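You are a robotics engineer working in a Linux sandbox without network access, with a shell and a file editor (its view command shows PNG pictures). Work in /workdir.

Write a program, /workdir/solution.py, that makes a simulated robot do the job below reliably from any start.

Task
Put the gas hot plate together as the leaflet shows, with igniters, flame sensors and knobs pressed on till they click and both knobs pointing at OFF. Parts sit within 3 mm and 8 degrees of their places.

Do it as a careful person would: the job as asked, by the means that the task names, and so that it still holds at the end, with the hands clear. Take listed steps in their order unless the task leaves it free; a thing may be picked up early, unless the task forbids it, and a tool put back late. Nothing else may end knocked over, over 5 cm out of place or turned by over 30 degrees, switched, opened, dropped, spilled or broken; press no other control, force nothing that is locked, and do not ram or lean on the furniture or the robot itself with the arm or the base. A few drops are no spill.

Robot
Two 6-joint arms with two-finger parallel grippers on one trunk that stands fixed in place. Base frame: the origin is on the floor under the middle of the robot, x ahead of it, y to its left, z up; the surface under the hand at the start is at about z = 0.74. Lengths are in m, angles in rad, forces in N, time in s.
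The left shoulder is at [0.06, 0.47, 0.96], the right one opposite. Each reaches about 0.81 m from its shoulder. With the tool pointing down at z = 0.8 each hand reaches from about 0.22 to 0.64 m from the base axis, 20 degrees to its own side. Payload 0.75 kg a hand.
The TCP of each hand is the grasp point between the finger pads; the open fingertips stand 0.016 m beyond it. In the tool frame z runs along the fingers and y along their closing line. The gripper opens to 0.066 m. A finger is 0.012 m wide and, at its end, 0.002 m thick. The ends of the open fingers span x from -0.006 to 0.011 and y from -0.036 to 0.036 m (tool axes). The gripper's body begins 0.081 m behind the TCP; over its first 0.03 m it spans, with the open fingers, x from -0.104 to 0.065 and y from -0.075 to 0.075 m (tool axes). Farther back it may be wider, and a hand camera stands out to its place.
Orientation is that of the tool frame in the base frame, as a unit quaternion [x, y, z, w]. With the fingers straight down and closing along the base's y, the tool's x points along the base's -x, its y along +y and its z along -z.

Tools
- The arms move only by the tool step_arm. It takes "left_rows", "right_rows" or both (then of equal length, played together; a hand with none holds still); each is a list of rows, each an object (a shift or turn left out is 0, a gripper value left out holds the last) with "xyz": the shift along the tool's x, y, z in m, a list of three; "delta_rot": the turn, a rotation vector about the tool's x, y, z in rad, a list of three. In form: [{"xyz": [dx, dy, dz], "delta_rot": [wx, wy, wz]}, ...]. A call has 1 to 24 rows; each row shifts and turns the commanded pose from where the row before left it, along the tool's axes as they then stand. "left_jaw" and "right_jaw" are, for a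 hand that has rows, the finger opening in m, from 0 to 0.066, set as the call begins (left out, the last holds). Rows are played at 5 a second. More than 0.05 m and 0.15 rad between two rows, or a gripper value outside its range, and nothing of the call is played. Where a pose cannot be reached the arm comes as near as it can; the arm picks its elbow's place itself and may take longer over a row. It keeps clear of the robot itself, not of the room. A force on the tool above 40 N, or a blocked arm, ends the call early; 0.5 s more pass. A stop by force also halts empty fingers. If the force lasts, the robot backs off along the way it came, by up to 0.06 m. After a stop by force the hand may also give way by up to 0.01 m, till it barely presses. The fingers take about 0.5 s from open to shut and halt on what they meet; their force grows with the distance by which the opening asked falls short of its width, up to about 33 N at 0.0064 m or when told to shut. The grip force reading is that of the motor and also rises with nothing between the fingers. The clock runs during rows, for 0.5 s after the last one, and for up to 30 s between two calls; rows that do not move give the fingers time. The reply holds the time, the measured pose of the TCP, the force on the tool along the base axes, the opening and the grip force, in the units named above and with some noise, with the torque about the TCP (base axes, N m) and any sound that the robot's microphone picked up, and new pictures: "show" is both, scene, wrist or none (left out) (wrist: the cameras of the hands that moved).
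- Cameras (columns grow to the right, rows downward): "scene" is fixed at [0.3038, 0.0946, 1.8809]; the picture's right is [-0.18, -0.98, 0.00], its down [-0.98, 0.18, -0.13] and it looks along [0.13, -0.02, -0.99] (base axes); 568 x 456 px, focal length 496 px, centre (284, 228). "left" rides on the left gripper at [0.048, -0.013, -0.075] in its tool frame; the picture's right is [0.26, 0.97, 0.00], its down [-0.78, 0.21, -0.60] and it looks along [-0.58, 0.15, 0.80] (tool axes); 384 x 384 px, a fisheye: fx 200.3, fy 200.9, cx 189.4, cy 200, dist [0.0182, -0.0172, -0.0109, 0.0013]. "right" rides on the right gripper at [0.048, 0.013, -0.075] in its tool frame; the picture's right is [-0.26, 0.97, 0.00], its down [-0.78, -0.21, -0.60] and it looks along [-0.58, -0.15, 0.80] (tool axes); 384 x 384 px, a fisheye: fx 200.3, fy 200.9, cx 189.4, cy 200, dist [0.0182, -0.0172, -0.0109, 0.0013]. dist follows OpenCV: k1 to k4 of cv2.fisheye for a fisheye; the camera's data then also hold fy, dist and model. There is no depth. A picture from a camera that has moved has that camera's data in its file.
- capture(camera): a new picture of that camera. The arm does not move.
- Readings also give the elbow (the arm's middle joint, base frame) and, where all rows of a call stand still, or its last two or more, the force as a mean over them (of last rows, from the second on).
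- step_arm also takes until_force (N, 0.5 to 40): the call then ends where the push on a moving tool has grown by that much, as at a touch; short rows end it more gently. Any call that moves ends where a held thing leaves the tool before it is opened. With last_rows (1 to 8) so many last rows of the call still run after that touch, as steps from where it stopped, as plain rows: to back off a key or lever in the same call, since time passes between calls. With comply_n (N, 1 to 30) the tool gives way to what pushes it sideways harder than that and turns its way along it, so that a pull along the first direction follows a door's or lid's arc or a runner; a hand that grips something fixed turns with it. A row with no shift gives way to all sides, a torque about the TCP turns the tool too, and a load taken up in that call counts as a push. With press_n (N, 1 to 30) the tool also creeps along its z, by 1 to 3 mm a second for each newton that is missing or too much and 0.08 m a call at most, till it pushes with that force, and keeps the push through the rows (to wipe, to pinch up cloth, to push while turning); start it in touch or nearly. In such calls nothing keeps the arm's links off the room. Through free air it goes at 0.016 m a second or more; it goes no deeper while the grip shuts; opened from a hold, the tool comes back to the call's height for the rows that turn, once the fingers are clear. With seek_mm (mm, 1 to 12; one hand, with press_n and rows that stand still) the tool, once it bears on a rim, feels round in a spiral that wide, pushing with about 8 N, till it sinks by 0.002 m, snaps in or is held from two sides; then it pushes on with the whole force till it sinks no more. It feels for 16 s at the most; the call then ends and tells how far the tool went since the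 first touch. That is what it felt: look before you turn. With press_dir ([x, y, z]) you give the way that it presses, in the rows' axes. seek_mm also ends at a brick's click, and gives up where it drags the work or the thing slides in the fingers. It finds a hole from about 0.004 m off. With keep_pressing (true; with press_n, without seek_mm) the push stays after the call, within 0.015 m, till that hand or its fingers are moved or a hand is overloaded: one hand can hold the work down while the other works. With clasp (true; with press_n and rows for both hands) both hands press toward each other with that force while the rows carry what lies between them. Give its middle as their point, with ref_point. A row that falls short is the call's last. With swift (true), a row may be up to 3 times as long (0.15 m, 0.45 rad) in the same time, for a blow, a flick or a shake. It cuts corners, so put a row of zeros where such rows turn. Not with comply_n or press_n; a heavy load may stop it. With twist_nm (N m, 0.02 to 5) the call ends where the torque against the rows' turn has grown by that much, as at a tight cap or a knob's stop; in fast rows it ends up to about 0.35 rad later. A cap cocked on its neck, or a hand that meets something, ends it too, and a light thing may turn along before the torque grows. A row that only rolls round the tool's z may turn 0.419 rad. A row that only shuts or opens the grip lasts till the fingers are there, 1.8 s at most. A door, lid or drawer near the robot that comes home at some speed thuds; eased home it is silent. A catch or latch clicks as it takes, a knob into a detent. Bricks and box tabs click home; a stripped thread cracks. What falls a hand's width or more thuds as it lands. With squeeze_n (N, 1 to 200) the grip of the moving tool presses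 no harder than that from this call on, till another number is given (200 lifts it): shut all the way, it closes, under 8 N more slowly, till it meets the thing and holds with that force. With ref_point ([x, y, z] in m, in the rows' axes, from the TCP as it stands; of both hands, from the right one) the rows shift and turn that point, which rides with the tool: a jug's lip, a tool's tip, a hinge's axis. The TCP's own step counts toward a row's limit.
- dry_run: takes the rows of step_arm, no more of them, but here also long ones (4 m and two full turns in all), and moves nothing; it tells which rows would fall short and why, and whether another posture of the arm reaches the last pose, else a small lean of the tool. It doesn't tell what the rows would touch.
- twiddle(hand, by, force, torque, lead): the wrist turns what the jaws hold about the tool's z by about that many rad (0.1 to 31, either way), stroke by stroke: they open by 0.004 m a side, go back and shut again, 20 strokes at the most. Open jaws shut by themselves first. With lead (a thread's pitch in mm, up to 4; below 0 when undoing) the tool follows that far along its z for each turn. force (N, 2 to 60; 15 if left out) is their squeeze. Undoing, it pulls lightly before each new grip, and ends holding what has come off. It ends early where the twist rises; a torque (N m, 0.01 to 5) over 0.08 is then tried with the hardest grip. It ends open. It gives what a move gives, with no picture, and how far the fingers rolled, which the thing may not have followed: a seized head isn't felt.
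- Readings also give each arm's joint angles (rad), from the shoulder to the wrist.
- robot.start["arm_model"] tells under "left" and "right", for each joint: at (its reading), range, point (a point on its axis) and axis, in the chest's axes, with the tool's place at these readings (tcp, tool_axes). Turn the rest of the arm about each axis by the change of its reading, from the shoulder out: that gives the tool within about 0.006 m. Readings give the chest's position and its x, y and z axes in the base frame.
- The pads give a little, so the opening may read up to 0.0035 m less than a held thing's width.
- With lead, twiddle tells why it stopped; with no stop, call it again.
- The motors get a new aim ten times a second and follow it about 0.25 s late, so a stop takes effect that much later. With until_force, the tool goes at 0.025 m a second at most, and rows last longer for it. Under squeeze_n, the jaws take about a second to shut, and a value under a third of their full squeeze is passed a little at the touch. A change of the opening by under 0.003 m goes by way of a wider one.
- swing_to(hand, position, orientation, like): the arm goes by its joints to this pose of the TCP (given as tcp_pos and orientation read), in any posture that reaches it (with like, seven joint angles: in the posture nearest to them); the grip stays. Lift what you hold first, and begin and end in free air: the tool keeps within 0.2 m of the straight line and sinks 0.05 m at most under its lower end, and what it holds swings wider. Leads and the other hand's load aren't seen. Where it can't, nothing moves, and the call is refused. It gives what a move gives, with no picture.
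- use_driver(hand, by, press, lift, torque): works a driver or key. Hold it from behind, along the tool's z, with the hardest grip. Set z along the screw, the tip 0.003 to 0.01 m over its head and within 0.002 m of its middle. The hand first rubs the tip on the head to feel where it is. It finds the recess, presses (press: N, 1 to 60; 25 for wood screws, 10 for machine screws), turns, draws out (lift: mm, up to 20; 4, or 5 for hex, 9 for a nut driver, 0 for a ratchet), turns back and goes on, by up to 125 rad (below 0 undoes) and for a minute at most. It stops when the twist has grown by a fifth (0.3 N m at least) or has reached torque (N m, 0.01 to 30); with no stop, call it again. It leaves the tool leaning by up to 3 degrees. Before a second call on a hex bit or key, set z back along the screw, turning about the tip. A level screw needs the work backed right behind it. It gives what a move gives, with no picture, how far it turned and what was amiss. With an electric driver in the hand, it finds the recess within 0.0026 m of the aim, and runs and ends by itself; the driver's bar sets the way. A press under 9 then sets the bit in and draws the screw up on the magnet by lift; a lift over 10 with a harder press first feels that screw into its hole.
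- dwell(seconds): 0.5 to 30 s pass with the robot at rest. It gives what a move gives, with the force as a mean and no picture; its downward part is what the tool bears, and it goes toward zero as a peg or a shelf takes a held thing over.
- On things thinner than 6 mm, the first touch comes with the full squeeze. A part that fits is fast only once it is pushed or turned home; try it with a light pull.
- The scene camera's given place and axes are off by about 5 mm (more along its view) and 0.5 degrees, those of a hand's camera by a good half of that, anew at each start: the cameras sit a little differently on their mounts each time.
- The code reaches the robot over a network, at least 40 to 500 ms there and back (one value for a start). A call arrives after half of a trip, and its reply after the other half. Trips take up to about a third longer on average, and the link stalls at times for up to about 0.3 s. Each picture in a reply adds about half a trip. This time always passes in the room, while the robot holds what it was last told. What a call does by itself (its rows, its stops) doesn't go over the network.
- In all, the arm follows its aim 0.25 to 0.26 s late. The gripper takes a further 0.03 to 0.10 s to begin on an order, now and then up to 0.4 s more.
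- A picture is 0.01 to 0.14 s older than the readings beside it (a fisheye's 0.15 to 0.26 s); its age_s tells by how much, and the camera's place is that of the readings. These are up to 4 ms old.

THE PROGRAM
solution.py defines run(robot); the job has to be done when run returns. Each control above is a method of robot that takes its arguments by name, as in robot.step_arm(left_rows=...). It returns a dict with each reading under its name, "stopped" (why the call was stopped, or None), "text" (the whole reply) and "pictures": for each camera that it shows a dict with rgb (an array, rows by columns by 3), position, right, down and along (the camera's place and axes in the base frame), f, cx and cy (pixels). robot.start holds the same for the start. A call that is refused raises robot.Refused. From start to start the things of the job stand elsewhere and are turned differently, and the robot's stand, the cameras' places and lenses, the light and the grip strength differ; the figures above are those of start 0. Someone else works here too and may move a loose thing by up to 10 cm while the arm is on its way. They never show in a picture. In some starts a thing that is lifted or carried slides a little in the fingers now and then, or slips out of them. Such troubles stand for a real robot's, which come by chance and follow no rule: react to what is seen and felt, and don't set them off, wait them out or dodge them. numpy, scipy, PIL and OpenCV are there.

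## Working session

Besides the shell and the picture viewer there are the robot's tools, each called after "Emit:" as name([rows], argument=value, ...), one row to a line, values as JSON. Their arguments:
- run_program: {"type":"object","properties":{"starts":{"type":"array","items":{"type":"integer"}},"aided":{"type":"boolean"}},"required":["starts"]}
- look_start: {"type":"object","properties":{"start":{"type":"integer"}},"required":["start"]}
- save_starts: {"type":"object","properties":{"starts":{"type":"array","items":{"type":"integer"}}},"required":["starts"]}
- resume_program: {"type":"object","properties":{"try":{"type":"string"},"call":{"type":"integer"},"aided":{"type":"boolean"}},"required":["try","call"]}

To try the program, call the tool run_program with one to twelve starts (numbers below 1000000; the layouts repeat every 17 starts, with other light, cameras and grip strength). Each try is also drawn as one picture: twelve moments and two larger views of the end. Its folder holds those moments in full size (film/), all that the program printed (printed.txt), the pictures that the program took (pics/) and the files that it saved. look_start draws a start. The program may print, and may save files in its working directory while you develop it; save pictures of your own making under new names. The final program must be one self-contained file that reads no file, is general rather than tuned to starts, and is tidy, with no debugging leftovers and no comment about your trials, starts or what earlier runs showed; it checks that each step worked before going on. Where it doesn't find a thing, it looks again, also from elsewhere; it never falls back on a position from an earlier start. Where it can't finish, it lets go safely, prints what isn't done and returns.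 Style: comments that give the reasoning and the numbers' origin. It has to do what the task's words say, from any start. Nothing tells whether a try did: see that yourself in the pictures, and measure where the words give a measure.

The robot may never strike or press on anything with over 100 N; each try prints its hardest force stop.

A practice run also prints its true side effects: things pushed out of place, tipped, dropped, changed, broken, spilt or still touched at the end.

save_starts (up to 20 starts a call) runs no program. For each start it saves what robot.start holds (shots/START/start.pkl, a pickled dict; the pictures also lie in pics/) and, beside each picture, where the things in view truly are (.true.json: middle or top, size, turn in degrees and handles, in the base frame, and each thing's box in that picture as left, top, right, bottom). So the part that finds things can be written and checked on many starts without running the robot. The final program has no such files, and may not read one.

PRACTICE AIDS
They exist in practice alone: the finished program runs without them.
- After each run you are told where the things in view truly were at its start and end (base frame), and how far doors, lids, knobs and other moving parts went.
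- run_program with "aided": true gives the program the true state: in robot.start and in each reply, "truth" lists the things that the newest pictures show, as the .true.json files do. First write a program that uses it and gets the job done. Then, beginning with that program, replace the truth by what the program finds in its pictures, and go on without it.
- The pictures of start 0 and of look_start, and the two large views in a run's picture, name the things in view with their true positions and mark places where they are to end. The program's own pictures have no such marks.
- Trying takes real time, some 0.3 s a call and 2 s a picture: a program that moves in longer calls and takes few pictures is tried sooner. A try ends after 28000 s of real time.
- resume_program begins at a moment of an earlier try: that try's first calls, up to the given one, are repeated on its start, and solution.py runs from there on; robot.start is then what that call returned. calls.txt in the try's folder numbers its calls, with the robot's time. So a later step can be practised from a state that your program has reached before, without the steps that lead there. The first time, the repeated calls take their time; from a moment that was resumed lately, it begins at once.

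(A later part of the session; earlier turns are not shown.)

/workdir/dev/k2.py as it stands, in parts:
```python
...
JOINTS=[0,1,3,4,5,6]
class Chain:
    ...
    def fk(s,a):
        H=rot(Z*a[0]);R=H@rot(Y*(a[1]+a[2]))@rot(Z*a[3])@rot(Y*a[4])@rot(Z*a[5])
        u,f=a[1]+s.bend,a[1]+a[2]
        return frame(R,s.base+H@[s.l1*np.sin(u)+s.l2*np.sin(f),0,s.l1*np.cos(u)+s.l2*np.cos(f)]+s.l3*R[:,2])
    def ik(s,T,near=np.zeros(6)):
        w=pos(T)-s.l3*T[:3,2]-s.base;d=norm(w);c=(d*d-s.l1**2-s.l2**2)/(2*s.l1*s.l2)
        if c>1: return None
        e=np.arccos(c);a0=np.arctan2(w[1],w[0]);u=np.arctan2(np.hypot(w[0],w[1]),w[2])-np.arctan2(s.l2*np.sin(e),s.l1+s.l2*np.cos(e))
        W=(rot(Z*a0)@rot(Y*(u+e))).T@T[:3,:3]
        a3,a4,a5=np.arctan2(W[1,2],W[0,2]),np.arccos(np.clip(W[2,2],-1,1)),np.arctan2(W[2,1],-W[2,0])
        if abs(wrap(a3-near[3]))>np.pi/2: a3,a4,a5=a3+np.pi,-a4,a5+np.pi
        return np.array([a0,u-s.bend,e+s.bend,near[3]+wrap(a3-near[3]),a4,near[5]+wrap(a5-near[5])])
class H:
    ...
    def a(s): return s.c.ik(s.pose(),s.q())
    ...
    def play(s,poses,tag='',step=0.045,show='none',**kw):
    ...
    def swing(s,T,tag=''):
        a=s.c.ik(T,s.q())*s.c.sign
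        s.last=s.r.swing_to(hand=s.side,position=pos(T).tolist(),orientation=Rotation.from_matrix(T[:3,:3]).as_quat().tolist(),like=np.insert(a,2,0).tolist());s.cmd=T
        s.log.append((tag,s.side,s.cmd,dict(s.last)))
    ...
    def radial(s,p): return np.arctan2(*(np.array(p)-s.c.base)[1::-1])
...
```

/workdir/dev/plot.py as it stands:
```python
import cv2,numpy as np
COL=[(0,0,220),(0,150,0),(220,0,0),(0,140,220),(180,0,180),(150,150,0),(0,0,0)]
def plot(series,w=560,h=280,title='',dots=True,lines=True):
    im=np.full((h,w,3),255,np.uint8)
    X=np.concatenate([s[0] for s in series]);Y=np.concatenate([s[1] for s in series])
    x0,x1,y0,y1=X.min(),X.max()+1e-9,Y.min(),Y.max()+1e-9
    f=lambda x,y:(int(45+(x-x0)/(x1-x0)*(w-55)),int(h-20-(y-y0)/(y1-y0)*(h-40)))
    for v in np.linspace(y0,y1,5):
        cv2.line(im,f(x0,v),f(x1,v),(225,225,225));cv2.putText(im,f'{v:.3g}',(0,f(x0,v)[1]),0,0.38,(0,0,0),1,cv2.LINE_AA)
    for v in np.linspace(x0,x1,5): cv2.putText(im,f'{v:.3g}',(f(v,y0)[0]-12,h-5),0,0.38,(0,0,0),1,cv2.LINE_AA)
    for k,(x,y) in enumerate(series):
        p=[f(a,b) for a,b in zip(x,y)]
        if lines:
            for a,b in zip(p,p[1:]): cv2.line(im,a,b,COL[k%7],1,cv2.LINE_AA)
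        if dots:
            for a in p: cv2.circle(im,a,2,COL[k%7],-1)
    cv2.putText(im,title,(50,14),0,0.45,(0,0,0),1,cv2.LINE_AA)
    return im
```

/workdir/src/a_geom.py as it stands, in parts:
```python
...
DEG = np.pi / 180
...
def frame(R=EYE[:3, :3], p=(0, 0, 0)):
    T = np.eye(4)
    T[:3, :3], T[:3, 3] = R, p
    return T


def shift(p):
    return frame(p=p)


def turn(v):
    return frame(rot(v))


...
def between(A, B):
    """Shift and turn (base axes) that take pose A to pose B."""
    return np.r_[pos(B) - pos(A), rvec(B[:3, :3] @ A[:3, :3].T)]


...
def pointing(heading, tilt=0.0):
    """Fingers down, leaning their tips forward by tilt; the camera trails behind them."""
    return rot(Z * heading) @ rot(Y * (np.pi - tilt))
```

```bash
cd /workdir && head -42 runs/007_start4/printed.txt; cat > tmp/t.py <<'EOF'
import sys
exec(open('src/a_geom.py').read());exec(open('dev/k2.py').read())
st=pickle.load(open('shots/4/start.pkl','rb'));c=Chain(st,'left')
log=pickle.load(open('runs/007_start4/log.pkl','rb'))
for tag,side,cmd,r in log:
    if tag.endswith('d') and side=='left':
        q=np.array(r['left_joint angles'])[JOINTS]*c.sign;a=c.ik(cmd,q)
        T=frame(Rotation.from_quat(r['left_orientation']).as_matrix(),r['left_tcp_pos'])
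        print(tag,((q-a)*1e3).round(0),between(cmd,T)*1e3,between(c.fk(q),T)*1e3)
EOF
python3 tmp/t.py
```

```text
[-0. -0.  0.  0. -0. -0.] [-0.  0.  0.  0. -0.  0.]
R t 1.9 err [ 0.7  1.1 -5.4] dq [ 2.42 24.65 -1.85  2.32  3.1   5.92] 
[]
a [-0.66  0.76  1.02  0.    1.1   0.  ]
swing t 3.7 err [-5.1  1.4 -8.3] dq [-3.84  4.15 15.83  1.29  6.68 -6.27] 
fast[ 0.4 -1.  -0.3] t 6.5 err [-2.9  2.8 -7.6] dq [ 0.47  9.39  4.39  0.88 10.78 -1.34] 
fast[ 0.4 -0.5  0.1] t 9.5 err [-4.4  3.4 -8. ] dq [-0.9  -1.12 26.19  2.92 -5.99  0.37] 
fast[ 0.4 -0.4 -0.1] t 12.3 err [-4.2  4.5 -8.3] dq [-0.02 -0.62 25.8   5.59 -3.01  4.78] 
fast[ 0.2 -0.5 -0.2] t 15.2 err [-3.9  3.2 -7.2] dq [-0.75 -1.31 24.14  3.25 -5.78  2.97] 
fast[ 0.3 -0.9 -0.1] t 18.0 err [-3.4  2.5 -7. ] dq [-0.79  1.49 18.36  2.01 -3.44 -3.01] 
fast[ 0.2 -0.5 -0.1] t 20.8 err [-3.8  3.  -7.9] dq [-0.89  6.84 10.    3.17  8.66 -2.23] 
fast[ 0.2 -0.5  0. ] t 23.7 err [-2.7  4.  -8.2] dq [ 1.68  6.65 11.71  2.88  5.1   2.98] 
slow[ 0.1 -0.4 -0.1] t 27.3 err [-3.3  2.8 -8. ] dq [-3.29  6.16 12.27 11.97  3.26 -5.13] 
slow[ 0.2 -0.3  0.1] t 30.9 err [-3.6  3.7 -9.4] dq [-0.1   4.09 20.89  4.34 -3.47 -1.23] 
slow[ 0.1 -0.3  0. ] t 34.5 err [-3.   3.1 -8.3] dq [-1.67  7.58 10.44  8.96  4.81 -4.36] 
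slow[ 0.1 -0.3 -0.1] t 38.1 err [-3.9  3.7 -9.1] dq [-0.59  1.39 25.19  4.95 -6.86 -0.04] 
slow[ 0.5 -0.4 -0.1] t 42.0 err [-2.4  2.5 -9.5] dq [-0.39  6.37 18.06  4.14 -9.35  1.1 ] 
slow[ 0.1 -0.2 -0.1] t 45.6 err [-2.8  2.6 -9. ] dq [-0.71  9.32  9.78  4.24  2.49  0.13] 
slow[ 0.  -0.7 -0.6] t 49.3 err [ -2.6   2.8 -10.1] dq [-2.26 12.12  8.06 10.97  3.38 -3.76] 
swing[ 0.5 -1.   0.1] t 52.7 err [-2.7  3.5 -7.9] dq [ 1.4   5.68 12.89  1.57  2.38  3.16] 
swing[ 0.5 -0.6 -0.1] t 56.2 err [-2.6  3.7 -8.6] dq [ 1.12  6.7  13.28  3.75  1.6   2.12] 
swing[-0.2 -0.2 -1.1] t 59.7 err [-2.3  3.9 -7.8] dq [ 1.51  4.92 14.17  4.37  0.62  2.3 ] 
swing[ 0.1 -0.4  0. ] t 63.2 err [-3.  4. -8.] dq [ 1.12  8.9   6.15  3.69 12.83  2.16] 
swing[ 0.7 -1.3 -0.5] t 66.7 err [-3.   3.4 -8.4] dq [ 0.69  3.97 18.09  2.48 -2.99  2.12] 
swing[ 0.5 -0.7 -0.3] t 70.2 err [-2.9  4.  -8.6] dq [ 0.72  5.34 15.73  5.38  1.08  5.61] 
swing[ 0.2 -0.4  0.2] t 73.6 err [-2.9  4.5 -8. ] dq [ 1.36  3.37 17.35  5.46  1.35  4.33] 
relax[ 0.1 -0.1  0.2] t 77.9 err [-2.4  4.3 -4.7] dq [ 1.64  2.32  8.02  5.36 11.74  4.69] 
relax[-0.1  0.   0. ] t 82.1 err [-1.7  3.8 -8.4] dq [ 2.74 12.27  1.63  1.88 11.44  4.41] 
relax[0.2 0.  0.3] t 86.3 err [-3.1  3.8 -6.7] dq [0.33 4.88 9.76 5.08 9.55 2.8 ] 
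relax[0.1 0.1 0.2] t 90.5 err [-2.9  3.8 -8.4] dq [ 1.2   8.23  9.14  2.87  8.05 -1.94] 
relax[0.  0.1 0. ] t 94.9 err [-2.2  3.4 -9.8] dq [ 0.18 12.48  6.14  6.9   6.05  4.57] 
relax[0.2 0.  0.3] t 99.1 err [-2.5  3.5 -7.5] dq [ 0.8  10.    2.67  4.24 13.39  3.57] 
relax[-0.1  0.2 -0.1] t 103.4 err [-1.3  2.4 -8.3] dq [ 1.95 11.65  3.6  -0.32  3.04  6.92] 
a [-0.59  0.77  1.11  0.    0.65  0.  ]
swing t 104.7 err [ -4.    1.2 -34.4] dq [-3.16 51.63 -0.67  5.63 10.18 -3.53] 
fast[ 0.2 -1.4 -0.7] t 107.5 err [-3.3  3.3 -9.8] dq [ 1.03  6.34 13.2   1.77  3.83 -0.5 ] 
fast[ 0.1 -0.8 -0.4] t 110.5 err [ -3.6   3.3 -11. ] dq [ 0.19  8.43 12.34  4.89  5.55 -3.85] 
fast[ 0.2 -0.4  0. ] t 113.4 err [-4.2  5.  -9.3] dq [ 1.36 -1.11 25.73  7.54 -1.78 -1.72] 
fast[ 0.7 -0.9 -0.5] t 116.2 err [-2.5  5.  -9.8] dq [ 3.54  6.8  11.14  3.67  8.55  2.86] 
fast[ 0.2 -0.4 -0.2] t 119.0 err [-3.5  4.9 -8.2] dq [ 1.13  3.48 10.43 11.07 16.1  -4.58] 
fast[ 0.3 -0.4 -0.1] t 121.9 err [-3.4  3.4 -9.2] dq [-0.34  6.11 10.69  9.25  8.76 -0.4 ] 
fast[ 0.2 -0.4 -0.2] t 124.7 err [-1.8  4.  -9.7] dq [ 2.93 11.19  2.43  3.31 13.03  4.48] 
fastd [ 0.  9.  4.  2. 11. -2.] [-2.9   2.8  -7.6  15.47 19.07  1.58] [-0.15 -0.01 -0.18 -0.53  0.85 -0.23]
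fastd [-1.  1. 23.  2. -3.  3.] [-4.4   3.4  -8.   14.02 13.26 -1.92] [-0.05  0.09  0.48 -1.11 -1.85  2.12]
fastd [ 0. -1. 26.  5. -3.  3.] [-4.2   4.5  -8.3  18.83 13.44 -5.9 ] [-0.05 -0.07  0.01  0.76 -0.64 -2.19]
fastd [-1. -1. 23.  2. -4.  3.] [-3.9   3.2  -7.2  13.55 11.06 -4.35] [ 0.16  0.12  0.05  0.24 -1.66 -0.32]
fastd [-1.  2. 16.  2. -1. -2.] [-3.4   2.5  -7.   11.02 12.2   1.67] [-0.13  0.03 -0.22 -0.68 -0.5   0.87]
fastd [-1.  8.  9.  2. 11. -0.] [-3.8   3.   -7.9  17.66 18.57  0.59] [ 0.27 -0.1   0.62 -1.18 -2.52  1.7 ]
fastd [2. 8. 9. 3. 8. 3.] [-2.7   4.   -8.2  17.19 16.37 -1.84] [-0.28 -0.28  0.18 -1.16 -1.3  -0.6 ]
slowd [-3.  6. 12. 12.  4. -3.] [-3.3   2.8  -8.   21.53 10.69 -0.93] [-0.19 -0.31  0.02 -0.75 -0.09  1.47]
slowd [ 0.  4. 21.  3. -4. -0.] [-3.6   3.7  -9.4  16.3  14.58  0.12] [-0.08  0.06  0.12  0.99 -0.38  0.48]
slowd [-1.  8. 10.  7.  6. -2.] [-3.    3.1  -8.3  20.06 13.3   0.61] [-0.03 -0.26  0.32  0.21 -1.93  0.86]
slowd [-1.  1. 24.  5. -6. -0.] [-3.9   3.7  -9.1  15.9  12.62 -1.67] [-0.13  0.17 -0.43  0.27  0.44  0.15]
slowd [-1.  6. 17.  3. -8.  2.] [-2.4   2.5  -9.5  12.66  9.27 -2.39] [ 0.18  0.35 -0.35  0.63 -0.64  0.91]
slowd [-1.  9. 10.  5.  3. -0.] [-2.8   2.6  -9.   16.54 14.49 -1.76] [-0.   -0.18  0.07 -0.94 -0.04  0.04]
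slowd [-1. 13.  5. 10.  8. -0.] [ -2.6    2.8  -10.1   22.17  12.57  -1.02] [-0.34 -0.69 -0.13 -1.61 -2.15  1.82]
swingd [ 0.  6. 12.  2.  4.  3.] [-2.7   3.5  -7.9  14.67 15.14 -2.  ] [ 0.42  0.4   0.13 -1.08 -0.76  1.03]
swingd [ 0.  6. 14.  3.  3.  3.] [-2.6   3.7  -8.6  16.54 14.49 -1.76] [ 0.67  0.25  0.06 -0.58 -1.6   1.49]
swingd [ 0.  4. 14.  3.  3.  3.] [-2.3   3.9  -7.8  15.9  12.62 -1.67] [ 0.83  0.56 -0.32 -0.   -1.9   1.57]
swingd [ 0.  9.  4.  3. 15.  3.] [-3.    4.   -8.   20.35 19.49 -1.76] [ 0.25  0.57 -0.4   0.17 -0.56  1.46]
swingd [ 0.  4. 17.  3. -1.  3.] [-3.    3.4  -8.4  14.02 13.26 -1.92] [ 0.14  0.05 -0.09 -1.26 -0.46  1.35]
swingd [ 0.  4. 16.  5.  3.  5.] [-2.9   4.   -8.6  18.83 13.44 -5.9 ] [ 0.43  0.06 -0.44 -0.24 -1.14 -0.28]
swingd [ 0.  4. 16.  5.  3.  7.] [-2.9   4.5  -8.   18.59 13.53 -4.03] [ 0.43  0.56  0.16 -0.85 -0.79  3.54]
relaxd [ 2.  2.  7.  5. 13.  7.] [-2.4   4.3  -4.7  18.59 13.53 -4.03] [-0.26 -0.22 -0.31 -0.24  0.01  1.49]
relaxd [ 2. 11.  2.  2. 11.  5.] [-1.7   3.8  -8.4  17.83 18.25 -1.93] [ 0.05  0.26 -0.48  0.49  1.06  1.04]
relaxd [ 0.  6.  9.  5. 11.  3.] [-3.1   3.8  -6.7  19.31 15.64 -3.47] [ 0.14 -0.08  0.64 -1.21 -1.62  0.19]
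relaxd [ 0.  8. 10.  3.  6. -0.] [-2.9   3.8  -8.4  17.42 18.66  2.47] [0.14 0.53 0.22 0.29 1.31 2.82]
relaxd [ 0. 11.  5.  7.  6.  3.] [-2.2   3.4  -9.8  21.36 14.68 -5.74] [-0.42  0.21 -1.1   1.74  1.79 -1.63]
relaxd [ 0.  8.  5.  3. 13.  3.] [-2.5   3.5  -7.5  19.95 17.52 -3.55] [ 0.58  0.2  -0.24  0.97 -0.93 -0.34]
relaxd [ 2. 11.  4. -0.  4.  5.] [-1.3   2.4  -8.3  12.32 13.58 -4.69] [ 0.01 -0.34 -0.03 -0.45 -0.83 -2.15]
fastd [ 1.  7. 12.  2.  5.  2.] [-3.3   3.3  -9.8  14.24 18.58  0.9 ] [-0.12 -0.23 -0.01 -1.83  0.15  1.8 ]
fastd [-1.  9. 12.  7.  7. -5.] [ -3.6    3.3  -11.    16.79  20.41   1.86] [ 0.39  0.05  0.31 -2.23 -0.85  0.51]
fastd [ 1. -0. 24.  7. -2. -2.] [-4.2   5.   -9.3  17.9  15.46  0.4 ] [-0.22  0.21 -0.07  0.87  0.09 -0.44]
fastd [ 2.  7. 12.  5.  7.  2.] [-2.5   5.   -9.8  19.03 19.12  0.05] [ 0.39  0.44  0.21 -0.53  0.61  0.87]
fastd [ 1.  3. 11. 12. 15. -5.] [-3.5   4.9  -8.2  23.4  20.39  1.58] [-0.14 -0.24 -0.29 -0.13  0.98 -0.3 ]
fastd [-1.  7. 11.  9. 10.  0.] [-3.4   3.4  -9.2  21.43 16.37 -2.84] [ 0.49 -0.09  0.75 -1.51 -2.25  0.51]
fastd [ 2. 10.  4.  5. 12.  3.] [-1.8   4.   -9.7  19.6  18.94 -1.77] [ 0.26 -0.   -0.35 -0.45  0.76 -0.15]
slowd [ 2.  5. 12.  3.  5.  7.] [-2.5   4.3  -9.   18.88 14.54 -3.8 ] [ 0.11  0.23 -0.5   0.79 -0.14  0.51]
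slowd [ 1.  7. 11.  3.  0.  3.] [-2.3   2.7  -8.5  12.96 12.36 -0.95] [-0.09 -0.32  0.34 -1.03 -0.25  1.07]
slowd [ 2.  5. 16.  0.  1.  5.] [-3.3   3.8  -9.6  14.81 18.4  -0.92] [-0.17 -0.18  0.04  0.03  1.51  0.83]
slowd [ 1.  5. 11. 10. 10. -2.] [-3.1   3.8  -8.4  19.03 17.11 -1.6 ] [-0.14 -0.76  0.25 -2.64  0.05 -1.56]
slowd [ 1.  2. 17.  5.  1.  5.] [-3.5   3.8  -8.4  18.31 12.71 -3.63] [-0.35 -0.14 -0.31  0.69  0.13  0.66]
slowd [ 1.  5. 14.  7.  1.  0.] [-2.8   3.9  -9.3  17.74 12.89 -1.8 ] [-0.22  0.05 -0.46  0.88 -0.18 -1.02]
slowd [ 1.  2. 17.  7.  1.  3.] [-3.8   3.7  -8.   17.74 12.89 -1.8 ] [-0.79 -0.44  0.09 -0.51  0.74  1.47]
swingd [ 2.  9.  9. -0. 10.  7.] [ -3.3    4.   -10.3   18.33  21.32  -2.53] [-0.16  0.01  0.16 -0.72  0.07  0.89]
swingd [ 2.  7. 12. -3.  3.  9.] [-2.7   3.3  -9.5  12.83 16.39 -3.71] [ 0.19 -0.07  0.07 -1.46 -0.82  0.42]
swingd [ 1.  7. 12.  7.  5. -2.] [-2.8   3.7  -9.9  17.89 17.47  2.05] [ 0.04 -0.33 -0.11 -0.26  0.44  1.18]
swingd [ 1.  7. 12.  9.  7. -3.] [ -2.9    4.1  -10.    19.72  16.91   2.63] [ 0.08 -0.32  0.01 -0.66 -1.03  1.53]
swingd [ 2.  7. 14. -2.  3.  3.] [ -3.3    3.6  -10.    12.41  19.14   0.33] [-0.05 -0.17  0.36 -0.98 -1.1  -0.2 ]
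swingd [ 1.  5. 14.  2.  0.  2.] [-2.6   3.2  -8.7  12.96 12.36 -0.95] [ 0.18 -0.06  0.03 -0.34 -1.92 -0.08]
swingd [ 2.  7. 12. -0. 10.  3.] [ -3.8    4.1  -10.    16.1   22.62  -0.72] [-0.15 -0.23  0.34 -1.67 -0.71 -0.61]
relaxd [ 2.  9. 11. -2.  8. 10.] [ -3.     4.1  -10.8   18.34  19.31  -4.17] [ 0.44  0.21  0.22 -0.54 -2.06  1.09]
relaxd [ 1.  5. 12. -0.  8.  9.] [-3.6   3.8  -8.8  18.34 19.31 -4.17] [-0.02  0.3   0.03  0.02  1.18  1.89]
relaxd [ 1.  9. 11.  2.  7.  2.] [ -3.4    3.2  -10.7   15.54  20.79  -0.54] [-0.01 -0.47  0.21 -2.23 -0.13  0.37]
relaxd [ 2.  3. 16.  2.  8.  3.] [-3.7   4.8  -9.6  17.92 22.06 -0.14] [ 0.11  0.07 -0.48 -0.29  1.45  0.59]
relaxd [ 2.  5. 12.  2.  7.  3.] [-2.8   3.8  -8.1  14.81 18.4  -0.92] [ 0.15 -0.35  0.62 -1.74  0.29 -0.2 ]
relaxd [ 2.  3. 12. -0.  7.  5.] [-3.    3.6  -7.9  15.38 18.22 -2.75] [-0.06 -0.25 -0.47  0.58  1.34 -1.  ]
relaxd [ 2.  5. 12. -2.  5. 10.] [-2.9   3.6  -8.5  15.23 15.65 -4.95] [ 0.05  0.04 -0.   -0.32 -0.72  0.3 ]
```

```bash
cd /workdir && cat > tmp/t.py <<'EOF'
import sys;sys.path.insert(0,'dev')
exec(open('src/a_geom.py').read());exec(open('dev/k2.py').read())
from plot import plot
st=pickle.load(open('shots/4/start.pkl','rb'));C={h:Chain(st,h) for h in ('left','right')}
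data=[]
def levers(a,c):
    T=c.fk(a);h=np.array([np.cos(a[0]),np.sin(a[0]),0]);f=a[1]+a[2];u=a[1]+c.bend
    return c.l1*np.sin(u),c.l2*np.sin(f),c.l3*(T[:3,2]@h)
for d in ('004_start4','005_start1','005_start2','005_start4','006_start4'):
    log=pickle.load(open(f'runs/{d}/log.pkl','rb'));prev={}
    for tag,h,p,R,q,r in log:
        if q is None or r['stopped']: 
            prev.pop(h,None);continue
        c=C[h];a=np.array(r[h+'_joint angles'])[JOINTS]*c.sign;q=q*c.sign
        if h in prev: data.append(np.r_[a-q,a-prev[h],levers(a,c),int(d[-1]),h=='left'])
        prev[h]=a
data=np.array(data);ims=[]
for j in range(6):
    G=[data[:,12:15].sum(1),data[:,12]+.55*data[:,13]+.25*data[:,14],data[:,13]+.5*data[:,14],data[:,14],data[:,14],data[:,14]][j]
    S=[]
    for s in (1,-1):
        k=(s*data[:,6+j]>0.015)&(np.abs(data[:,j])<0.07);S.append((G[k],data[k,j]*1e3))
        if k.sum()>3:
            A=np.c_[np.ones(k.sum()),G[k]];x=np.linalg.lstsq(A,data[k,j]*1e3,rcond=None)[0];print(j,s,k.sum(),x,np.std(A@x-data[k,j]*1e3))
    ims.append(plot(S,lines=False,title=f'joint {j} red=+ green=-'))
cv2.imwrite('tmp/a.png',np.vstack([np.hstack(ims[:3]),np.hstack(ims[3:])]))
EOF
python3 tmp/t.py
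```

```text
0 1 29 [-39.54  65.34] 12.100756951996045
0 -1 21 [-66.2  115.31] 17.285021764496204
1 1 27 [-78.7  153.14] 22.5070552566494
1 -1 21 [-7.08 97.01] 24.305011881323782
2 1 36 [  32.02 -132.56] 20.582500829560033
2 -1 27 [-3.8  -2.68] 26.20333276552387
3 1 10 [-11.99   6.35] 24.04382222252761
3 -1 7 [6.29 4.84] 7.3230415533437005
4 1 18 [-1.18 52.88] 4.2949698711388145
4 -1 22 [ 2.93 38.38] 6.471343156962311
5 1 22 [-13.35 263.58] 20.81555402137692
5 -1 20 [ -8.64 211.36] 17.56303471776059
```

View /workdir/tmp/a.png

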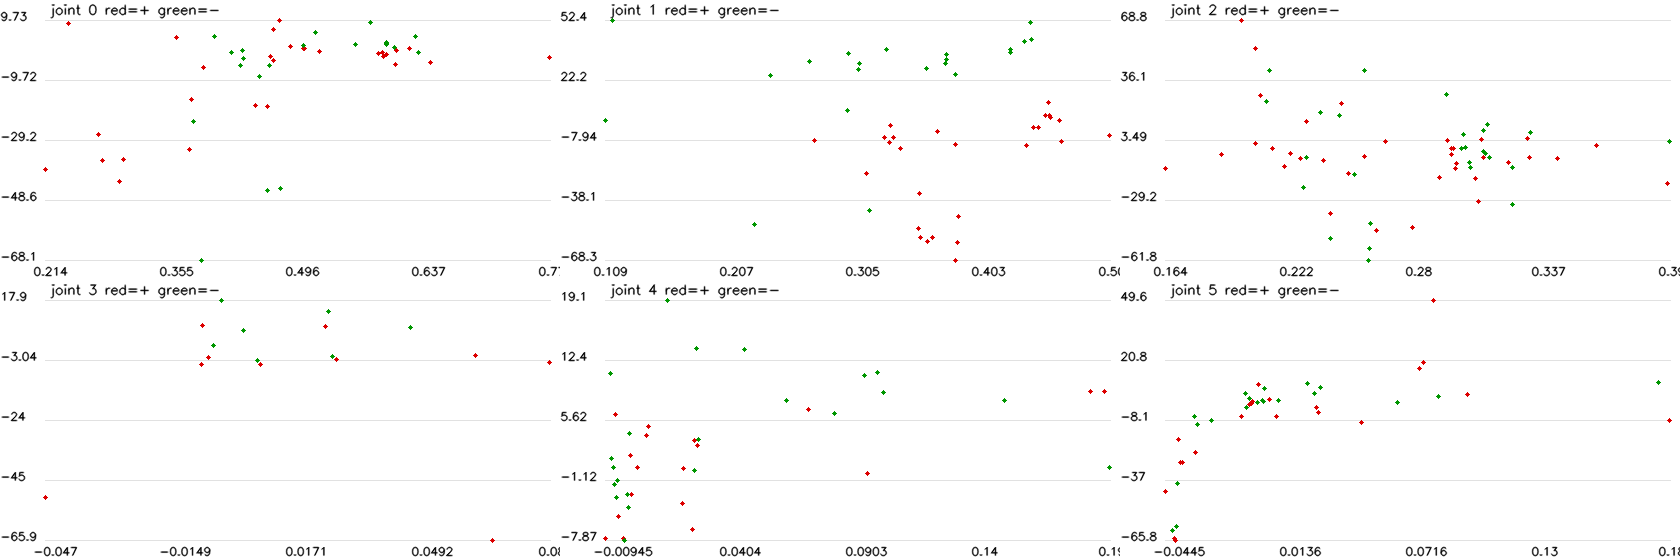

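```bash
cd /workdir && cat > dev/e6.py <<'EOF'
def run(robot):
    log=[];L=H(robot,'left',log);R=H(robot,'right',log);rng=np.random.default_rng(1)
    cx=[t for t in robot.start['truth'] if t['name']=='hot plate case'][0]['centre']
    for A,B,sg in ((L,R,1),(R,L,-1)):
        B.swing(frame(pointing(0.0),[0.3,-sg*0.45,1.05]))
        A.swing(frame(pointing(-sg*0.6),[0.4,sg*0.25,1.0]))
        n=0
        while n<22:
            p=np.array([rng.uniform(0.27,cx[0]+0.07),sg*rng.uniform(-0.08,0.42),rng.uniform(0.89,0.94)])
            T=frame(pointing(A.radial(p)+rng.normal()*0.5,rng.uniform(0,40)*DEG),p)@turn(Z*rng.normal()*0.3)
            a=A.c.ik(T)
            if a is None or a[2]<0.6 or a[4]<0.35 or abs(a[5])>2 or abs(a[3])>1.2: continue
            n+=1;a0=A.c.ik(A.cmd,A.q());s=rng.choice([-1,1],6);off=s*[0.02,0.07,0.04,0.04,0.04,0.04]
            if s[1]>0: off[1]*=0.0
            path=[A.c.fk(a0+(a+off-a0)*t) for t in np.linspace(0,1,9)[1:]]
            path=[shift(Z*max(0,0.9-P[2,3]))@P for P in path]
            if s[1]>0:
                a=a-[0,0.08,0,0,0,0];off[1]=0.08
                if A.c.ik(A.c.fk(a)) is None: continue
            A.play(path+[A.c.fk(a+off)]*2,'pre')
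            A.play([A.c.fk(a+off*k) for k in (.5,.2,0,0,0,0)],'rest',show='wrist')
    pickle.dump(log,open('log.pkl','wb'))
EOF
cat src/a_geom.py dev/k2.py dev/e6.py > solution.py
```

```text
(no output)
```

Emit:
run_program(starts=[2,5,11], aided=true)

```text
start 2: the program ran to its end; ended at 255 s after 92 calls; force stops 0; side effects: none; picture: runs/008_start2/film.png
truly, at the start (base frame, m): chrome drip ring middle [0.331, 0.245, 0.759], turned 92.0 degrees; large burner head middle [0.363, 0.135, 0.764], turned -5.0 degrees; large burner cap middle [0.357, -0.102, 0.759], turned 41.0 degrees; iron grate middle [0.53, 0.246, 0.779], turned -90.0 degrees; chrome drip ring middle [0.36, -0.32, 0.759], turned -90.0 degrees; small burner head middle [0.34, -0.2, 0.764], turned -90.0 degrees; small burner cap middle [0.311, 0.031, 0.759], turned 167.0 degrees; iron grate middle [0.612, -0.361, 0.779], turned -169.0 degrees; white igniter middle [0.384, 0.024, 0.766], turned 172.0 degrees; copper flame sensor middle [0.421, 0.302, 0.766], turned -62.0 degrees; burner knob middle [0.321, 0.358, 0.763], turned -27.0 degrees; white igniter middle [0.293, -0.1, 0.766], turned 26.0 degrees; copper flame sensor middle [0.482, -0.441, 0.766], turned -63.0 degrees; burner knob middle [0.319, -0.433, 0.763], turned -30.0 degrees; hot plate case middle [0.505, -0.04, 0.791], turned -90.0 degrees; hot plate job board middle [0.45, -0.04, 0.748], turned -90.0 degrees
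truly, at the end (base frame, m): chrome drip ring middle [0.331, 0.245, 0.759], turned 92.0 degrees; large burner head middle [0.363, 0.135, 0.764], turned -5.0 degrees; large burner cap middle [0.357, -0.102, 0.759], turned 41.0 degrees; iron grate middle [0.53, 0.246, 0.779], turned -90.0 degrees; chrome drip ring middle [0.36, -0.32, 0.759], turned -90.0 degrees; small burner head middle [0.34, -0.2, 0.764], turned -90.0 degrees; small burner cap middle [0.311, 0.031, 0.759], turned 167.0 degrees; iron grate middle [0.612, -0.361, 0.779], turned -169.0 degrees; white igniter middle [0.384, 0.024, 0.766], turned 172.0 degrees; copper flame sensor middle [0.421, 0.302, 0.766], turned -62.0 degrees; burner knob middle [0.321, 0.358, 0.763], turned -27.0 degrees; white igniter middle [0.293, -0.1, 0.766], turned 26.0 degrees; copper flame sensor middle [0.482, -0.441, 0.766], turned -63.0 degrees; burner knob middle [0.319, -0.433, 0.763], turned -30.0 degrees; hot plate case middle [0.505, -0.04, 0.791], turned -90.0 degrees; hot plate job board middle [0.45, -0.04, 0.748], turned -90.0 degrees

start 5: the program ran to its end; ended at 237 s after 92 calls; force stops 0; side effects: none; picture: runs/008_start5/film.png
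truly, at the start (base frame, m): chrome drip ring middle [0.383, 0.364, 0.759], turned -176.0 degrees; large burner head middle [0.371, 0.156, 0.764], turned 96.0 degrees; large burner cap middle [0.342, -0.03, 0.759], turned -122.0 degrees; iron grate middle [0.601, 0.386, 0.779], turned -84.0 degrees; chrome drip ring middle [0.364, -0.161, 0.759], turned -2.0 degrees; small burner head middle [0.425, -0.409, 0.752], turned 6.0 degrees; small burner cap middle [0.34, 0.068, 0.759], turned -76.0 degrees; iron grate middle [0.634, -0.297, 0.779], turned -14.0 degrees; white igniter middle [0.422, 0.113, 0.766], turned 141.0 degrees; copper flame sensor middle [0.47, 0.444, 0.766], turned 154.0 degrees; burner knob middle [0.357, 0.466, 0.763], turned -13.0 degrees; white igniter middle [0.385, 0.038, 0.766], turned -90.0 degrees; burner knob middle [0.339, -0.328, 0.763], turned 148.0 degrees; hot plate job board middle [0.5, 0.06, 0.748], turned -90.0 degrees; hot plate case middle [0.555, 0.06, 0.791], turned -90.0 degrees
truly, at the end (base frame, m): chrome drip ring middle [0.383, 0.364, 0.759], turned -176.0 degrees; large burner head middle [0.371, 0.156, 0.764], turned 96.0 degrees; large burner cap middle [0.342, -0.03, 0.759], turned -122.0 degrees; iron grate middle [0.601, 0.386, 0.779], turned -84.0 degrees; chrome drip ring middle [0.364, -0.161, 0.759], turned -2.0 degrees; small burner head middle [0.425, -0.409, 0.752], turned 6.0 degrees; small burner cap middle [0.34, 0.068, 0.759], turned -76.0 degrees; iron grate middle [0.634, -0.297, 0.779], turned -14.0 degrees; white igniter middle [0.422, 0.113, 0.766], turned 141.0 degrees; burner knob middle [0.357, 0.466, 0.763], turned -13.0 degrees; white igniter middle [0.385, 0.038, 0.766], turned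 -90.0 degrees; copper flame sensor middle [0.495, -0.305, 0.766], turned 81.0 degrees; burner knob middle [0.339, -0.328, 0.763], turned 148.0 degrees; hot plate job board middle [0.5, 0.06, 0.748], turned -90.0 degrees; hot plate case middle [0.555, 0.06, 0.791], turned -90.0 degrees

start 11: the program ran to its end; ended at 226 s after 92 calls; force stops 0; side effects: none; picture: runs/008_start11/film.png
truly, at the start (base frame, m): chrome drip ring middle [0.36, 0.24, 0.759], turned -90.0 degrees; large burner head middle [0.293, 0.116, 0.764], turned -54.0 degrees; large burner cap middle [0.29, -0.196, 0.759], turned -104.0 degrees; iron grate middle [0.586, 0.298, 0.779], turned 162.0 degrees; chrome drip ring middle [0.36, -0.32, 0.759], turned -90.0 degrees; small burner head middle [0.368, -0.186, 0.764], turned -170.0 degrees; small burner cap middle [0.34, 0.038, 0.759], turned -90.0 degrees; iron grate middle [0.56, -0.382, 0.779], turned -64.0 degrees; white igniter middle [0.384, 0.065, 0.766], turned 56.0 degrees; copper flame sensor middle [0.462, 0.364, 0.766], turned -96.0 degrees; burner knob middle [0.35, 0.355, 0.763], turned -115.0 degrees; white igniter middle [0.354, -0.04, 0.766], turned 96.0 degrees; copper flame sensor middle [0.416, -0.405, 0.766], turned -100.0 degrees; burner knob middle [0.329, -0.457, 0.763], turned -110.0 degrees; hot plate case middle [0.505, -0.04, 0.791], turned -90.0 degrees; hot plate job board middle [0.45, -0.04, 0.748], turned -90.0 degrees
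truly, at the end (base frame, m): chrome drip ring middle [0.36, 0.24, 0.759], turned -90.0 degrees; large burner head middle [0.293, 0.116, 0.764], turned -54.0 degrees; large burner cap middle [0.29, -0.196, 0.759], turned -104.0 degrees; iron grate middle [0.586, 0.298, 0.779], turned 162.0 degrees; chrome drip ring middle [0.36, -0.32, 0.759], turned -90.0 degrees; small burner head middle [0.368, -0.186, 0.764], turned -170.0 degrees; small burner cap middle [0.34, 0.038, 0.759], turned -90.0 degrees; iron grate middle [0.56, -0.382, 0.779], turned -64.0 degrees; white igniter middle [0.384, 0.065, 0.766], turned 56.0 degrees; copper flame sensor middle [0.462, 0.364, 0.766], turned -96.0 degrees; burner knob middle [0.35, 0.355, 0.763], turned -115.0 degrees; white igniter middle [0.354, -0.04, 0.766], turned 96.0 degrees; burner knob middle [0.329, -0.457, 0.763], turned -110.0 degrees; hot plate case middle [0.505, -0.04, 0.791], turned -90.0 degrees; hot plate job board middle [0.45, -0.04, 0.748], turned -90.0 degrees; hot plate leaflet middle [0.805, -0.004, 0.873], turned -89.0 degrees
```

```bash
cd /workdir && cat > tmp/t.py <<'EOF'
import sys;sys.path.insert(0,'dev')
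exec(open('src/a_geom.py').read());exec(open('dev/k2.py').read())
from plot import plot
st=pickle.load(open('shots/4/start.pkl','rb'));C={h:Chain(st,h) for h in ('left','right')}
data=[]
def levers(a,c):
    T=c.fk(a);h=np.array([np.cos(a[0]),np.sin(a[0]),0]);f=a[1]+a[2];u=a[1]+c.bend
    return c.l1*np.sin(u),c.l2*np.sin(f),c.l3*(T[:3,2]@h)
for d in (2,5,11):
    log=pickle.load(open(f'runs/008_start{d}/log.pkl','rb'));prev={}
    for tag,h,cmd,r in log:
        c=C[h];a=np.array(r[h+'_joint angles'])[JOINTS]*c.sign;q=c.ik(cmd,a)
        if tag=='rest': data.append(np.r_[a-q,a-prev[h],levers(a,c),d,h=='left',a])
        prev[h]=a
data=np.array(data);ims=[]
for j in range(6):
    G=[data[:,12:15].sum(1),data[:,12]+.55*data[:,13]+.2*data[:,14],data[:,13]+.4*data[:,14],data[:,14]*np.sin(data[:,20]),data[:,14],data[:,14]][j]
    S=[]
    for s in (1,-1):
        k=(s*data[:,6+j]>0.006)&(np.abs(data[:,j])<0.08);S.append((G[k],data[k,j]*1e3))
        if k.sum()>3:
            A=np.c_[np.ones(k.sum()),G[k]];x=np.linalg.lstsq(A,data[k,j]*1e3,rcond=None)[0];r=data[k,j]*1e3-A@x
            print(j,s,k.sum(),x,np.std(r).round(1),np.array([r[(data[k,15]==d)&(data[k,16]==h)].mean() for d in (2,5,11) for h in (0,1)]))
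            if j in(1,2):
                A=np.c_[np.ones(k.sum()),data[k,12:15]];x=np.linalg.lstsq(A,data[k,j]*1e3,rcond=None)[0];print('    ',x,np.std(data[k,j]*1e3-A@x))
    ims.append(plot(S,lines=False,title=f'joint {j} red=+ green=-'))
cv2.imwrite('tmp/a.png',np.vstack([np.hstack(ims[:3]),np.hstack(ims[3:])]))
EOF
python3 tmp/t.py
```

```text
0 1 65 [-3.05  0.05] 2.1 [-0.44 -0.16  0.59  0.36 -0.84  0.43]
0 -1 67 [-2.   5.8] 2.0 [-0.37 -0.93  1.34  1.61 -0.54 -1.33]
1 1 57 [-3.17 21.28] 2.8 [-2.28  1.87 -0.17  1.92 -1.94  1.17]
     [ 0.14 24.04 -3.41 13.43] 2.7993181069864628
1 -1 75 [11.33 94.33] 3.8 [ 0.42  1.79 -0.66  2.27 -2.53 -1.49]
     [13.82 95.69 43.51 12.89] 3.831440343620756
2 1 64 [ 2.62 -9.21] 5.4 [ 1.95 -0.94  0.98 -3.18  2.12 -2.27]
     [  35.24   38.75 -142.06  -30.35] 5.121915528163634
2 -1 67 [13.18 -6.63] 5.7 [ 4.13 -4.62  0.54 -0.99  3.43 -0.77]
     [ -4.41 -16.13  65.91  -1.23] 5.615647792388966
3 1 73 [  -2.1  -144.82] 4.2 [ 1.51  0.34 -1.87 -1.74  1.84  0.42]
3 -1 59 [  2.67 -35.17] 4.2 [-0.67  3.69 -3.87 -0.55  0.83  0.04]
4 1 58 [-3.72 47.62] 4.5 [ 0.69  0.31 -0.69 -0.41  1.24 -0.72]
4 -1 74 [ 3.9  32.59] 4.0 [-2.87  2.08  0.82  0.29  0.13 -0.33]
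5 1 67 [ -3.72 -17.65] 5.4 [-3.81 -1.01  3.33  5.36 -4.43  2.9 ]
5 -1 65 [2.05 5.9 ] 4.3 [-0.78 -1.07  1.79  1.53 -1.45 -0.41]
```

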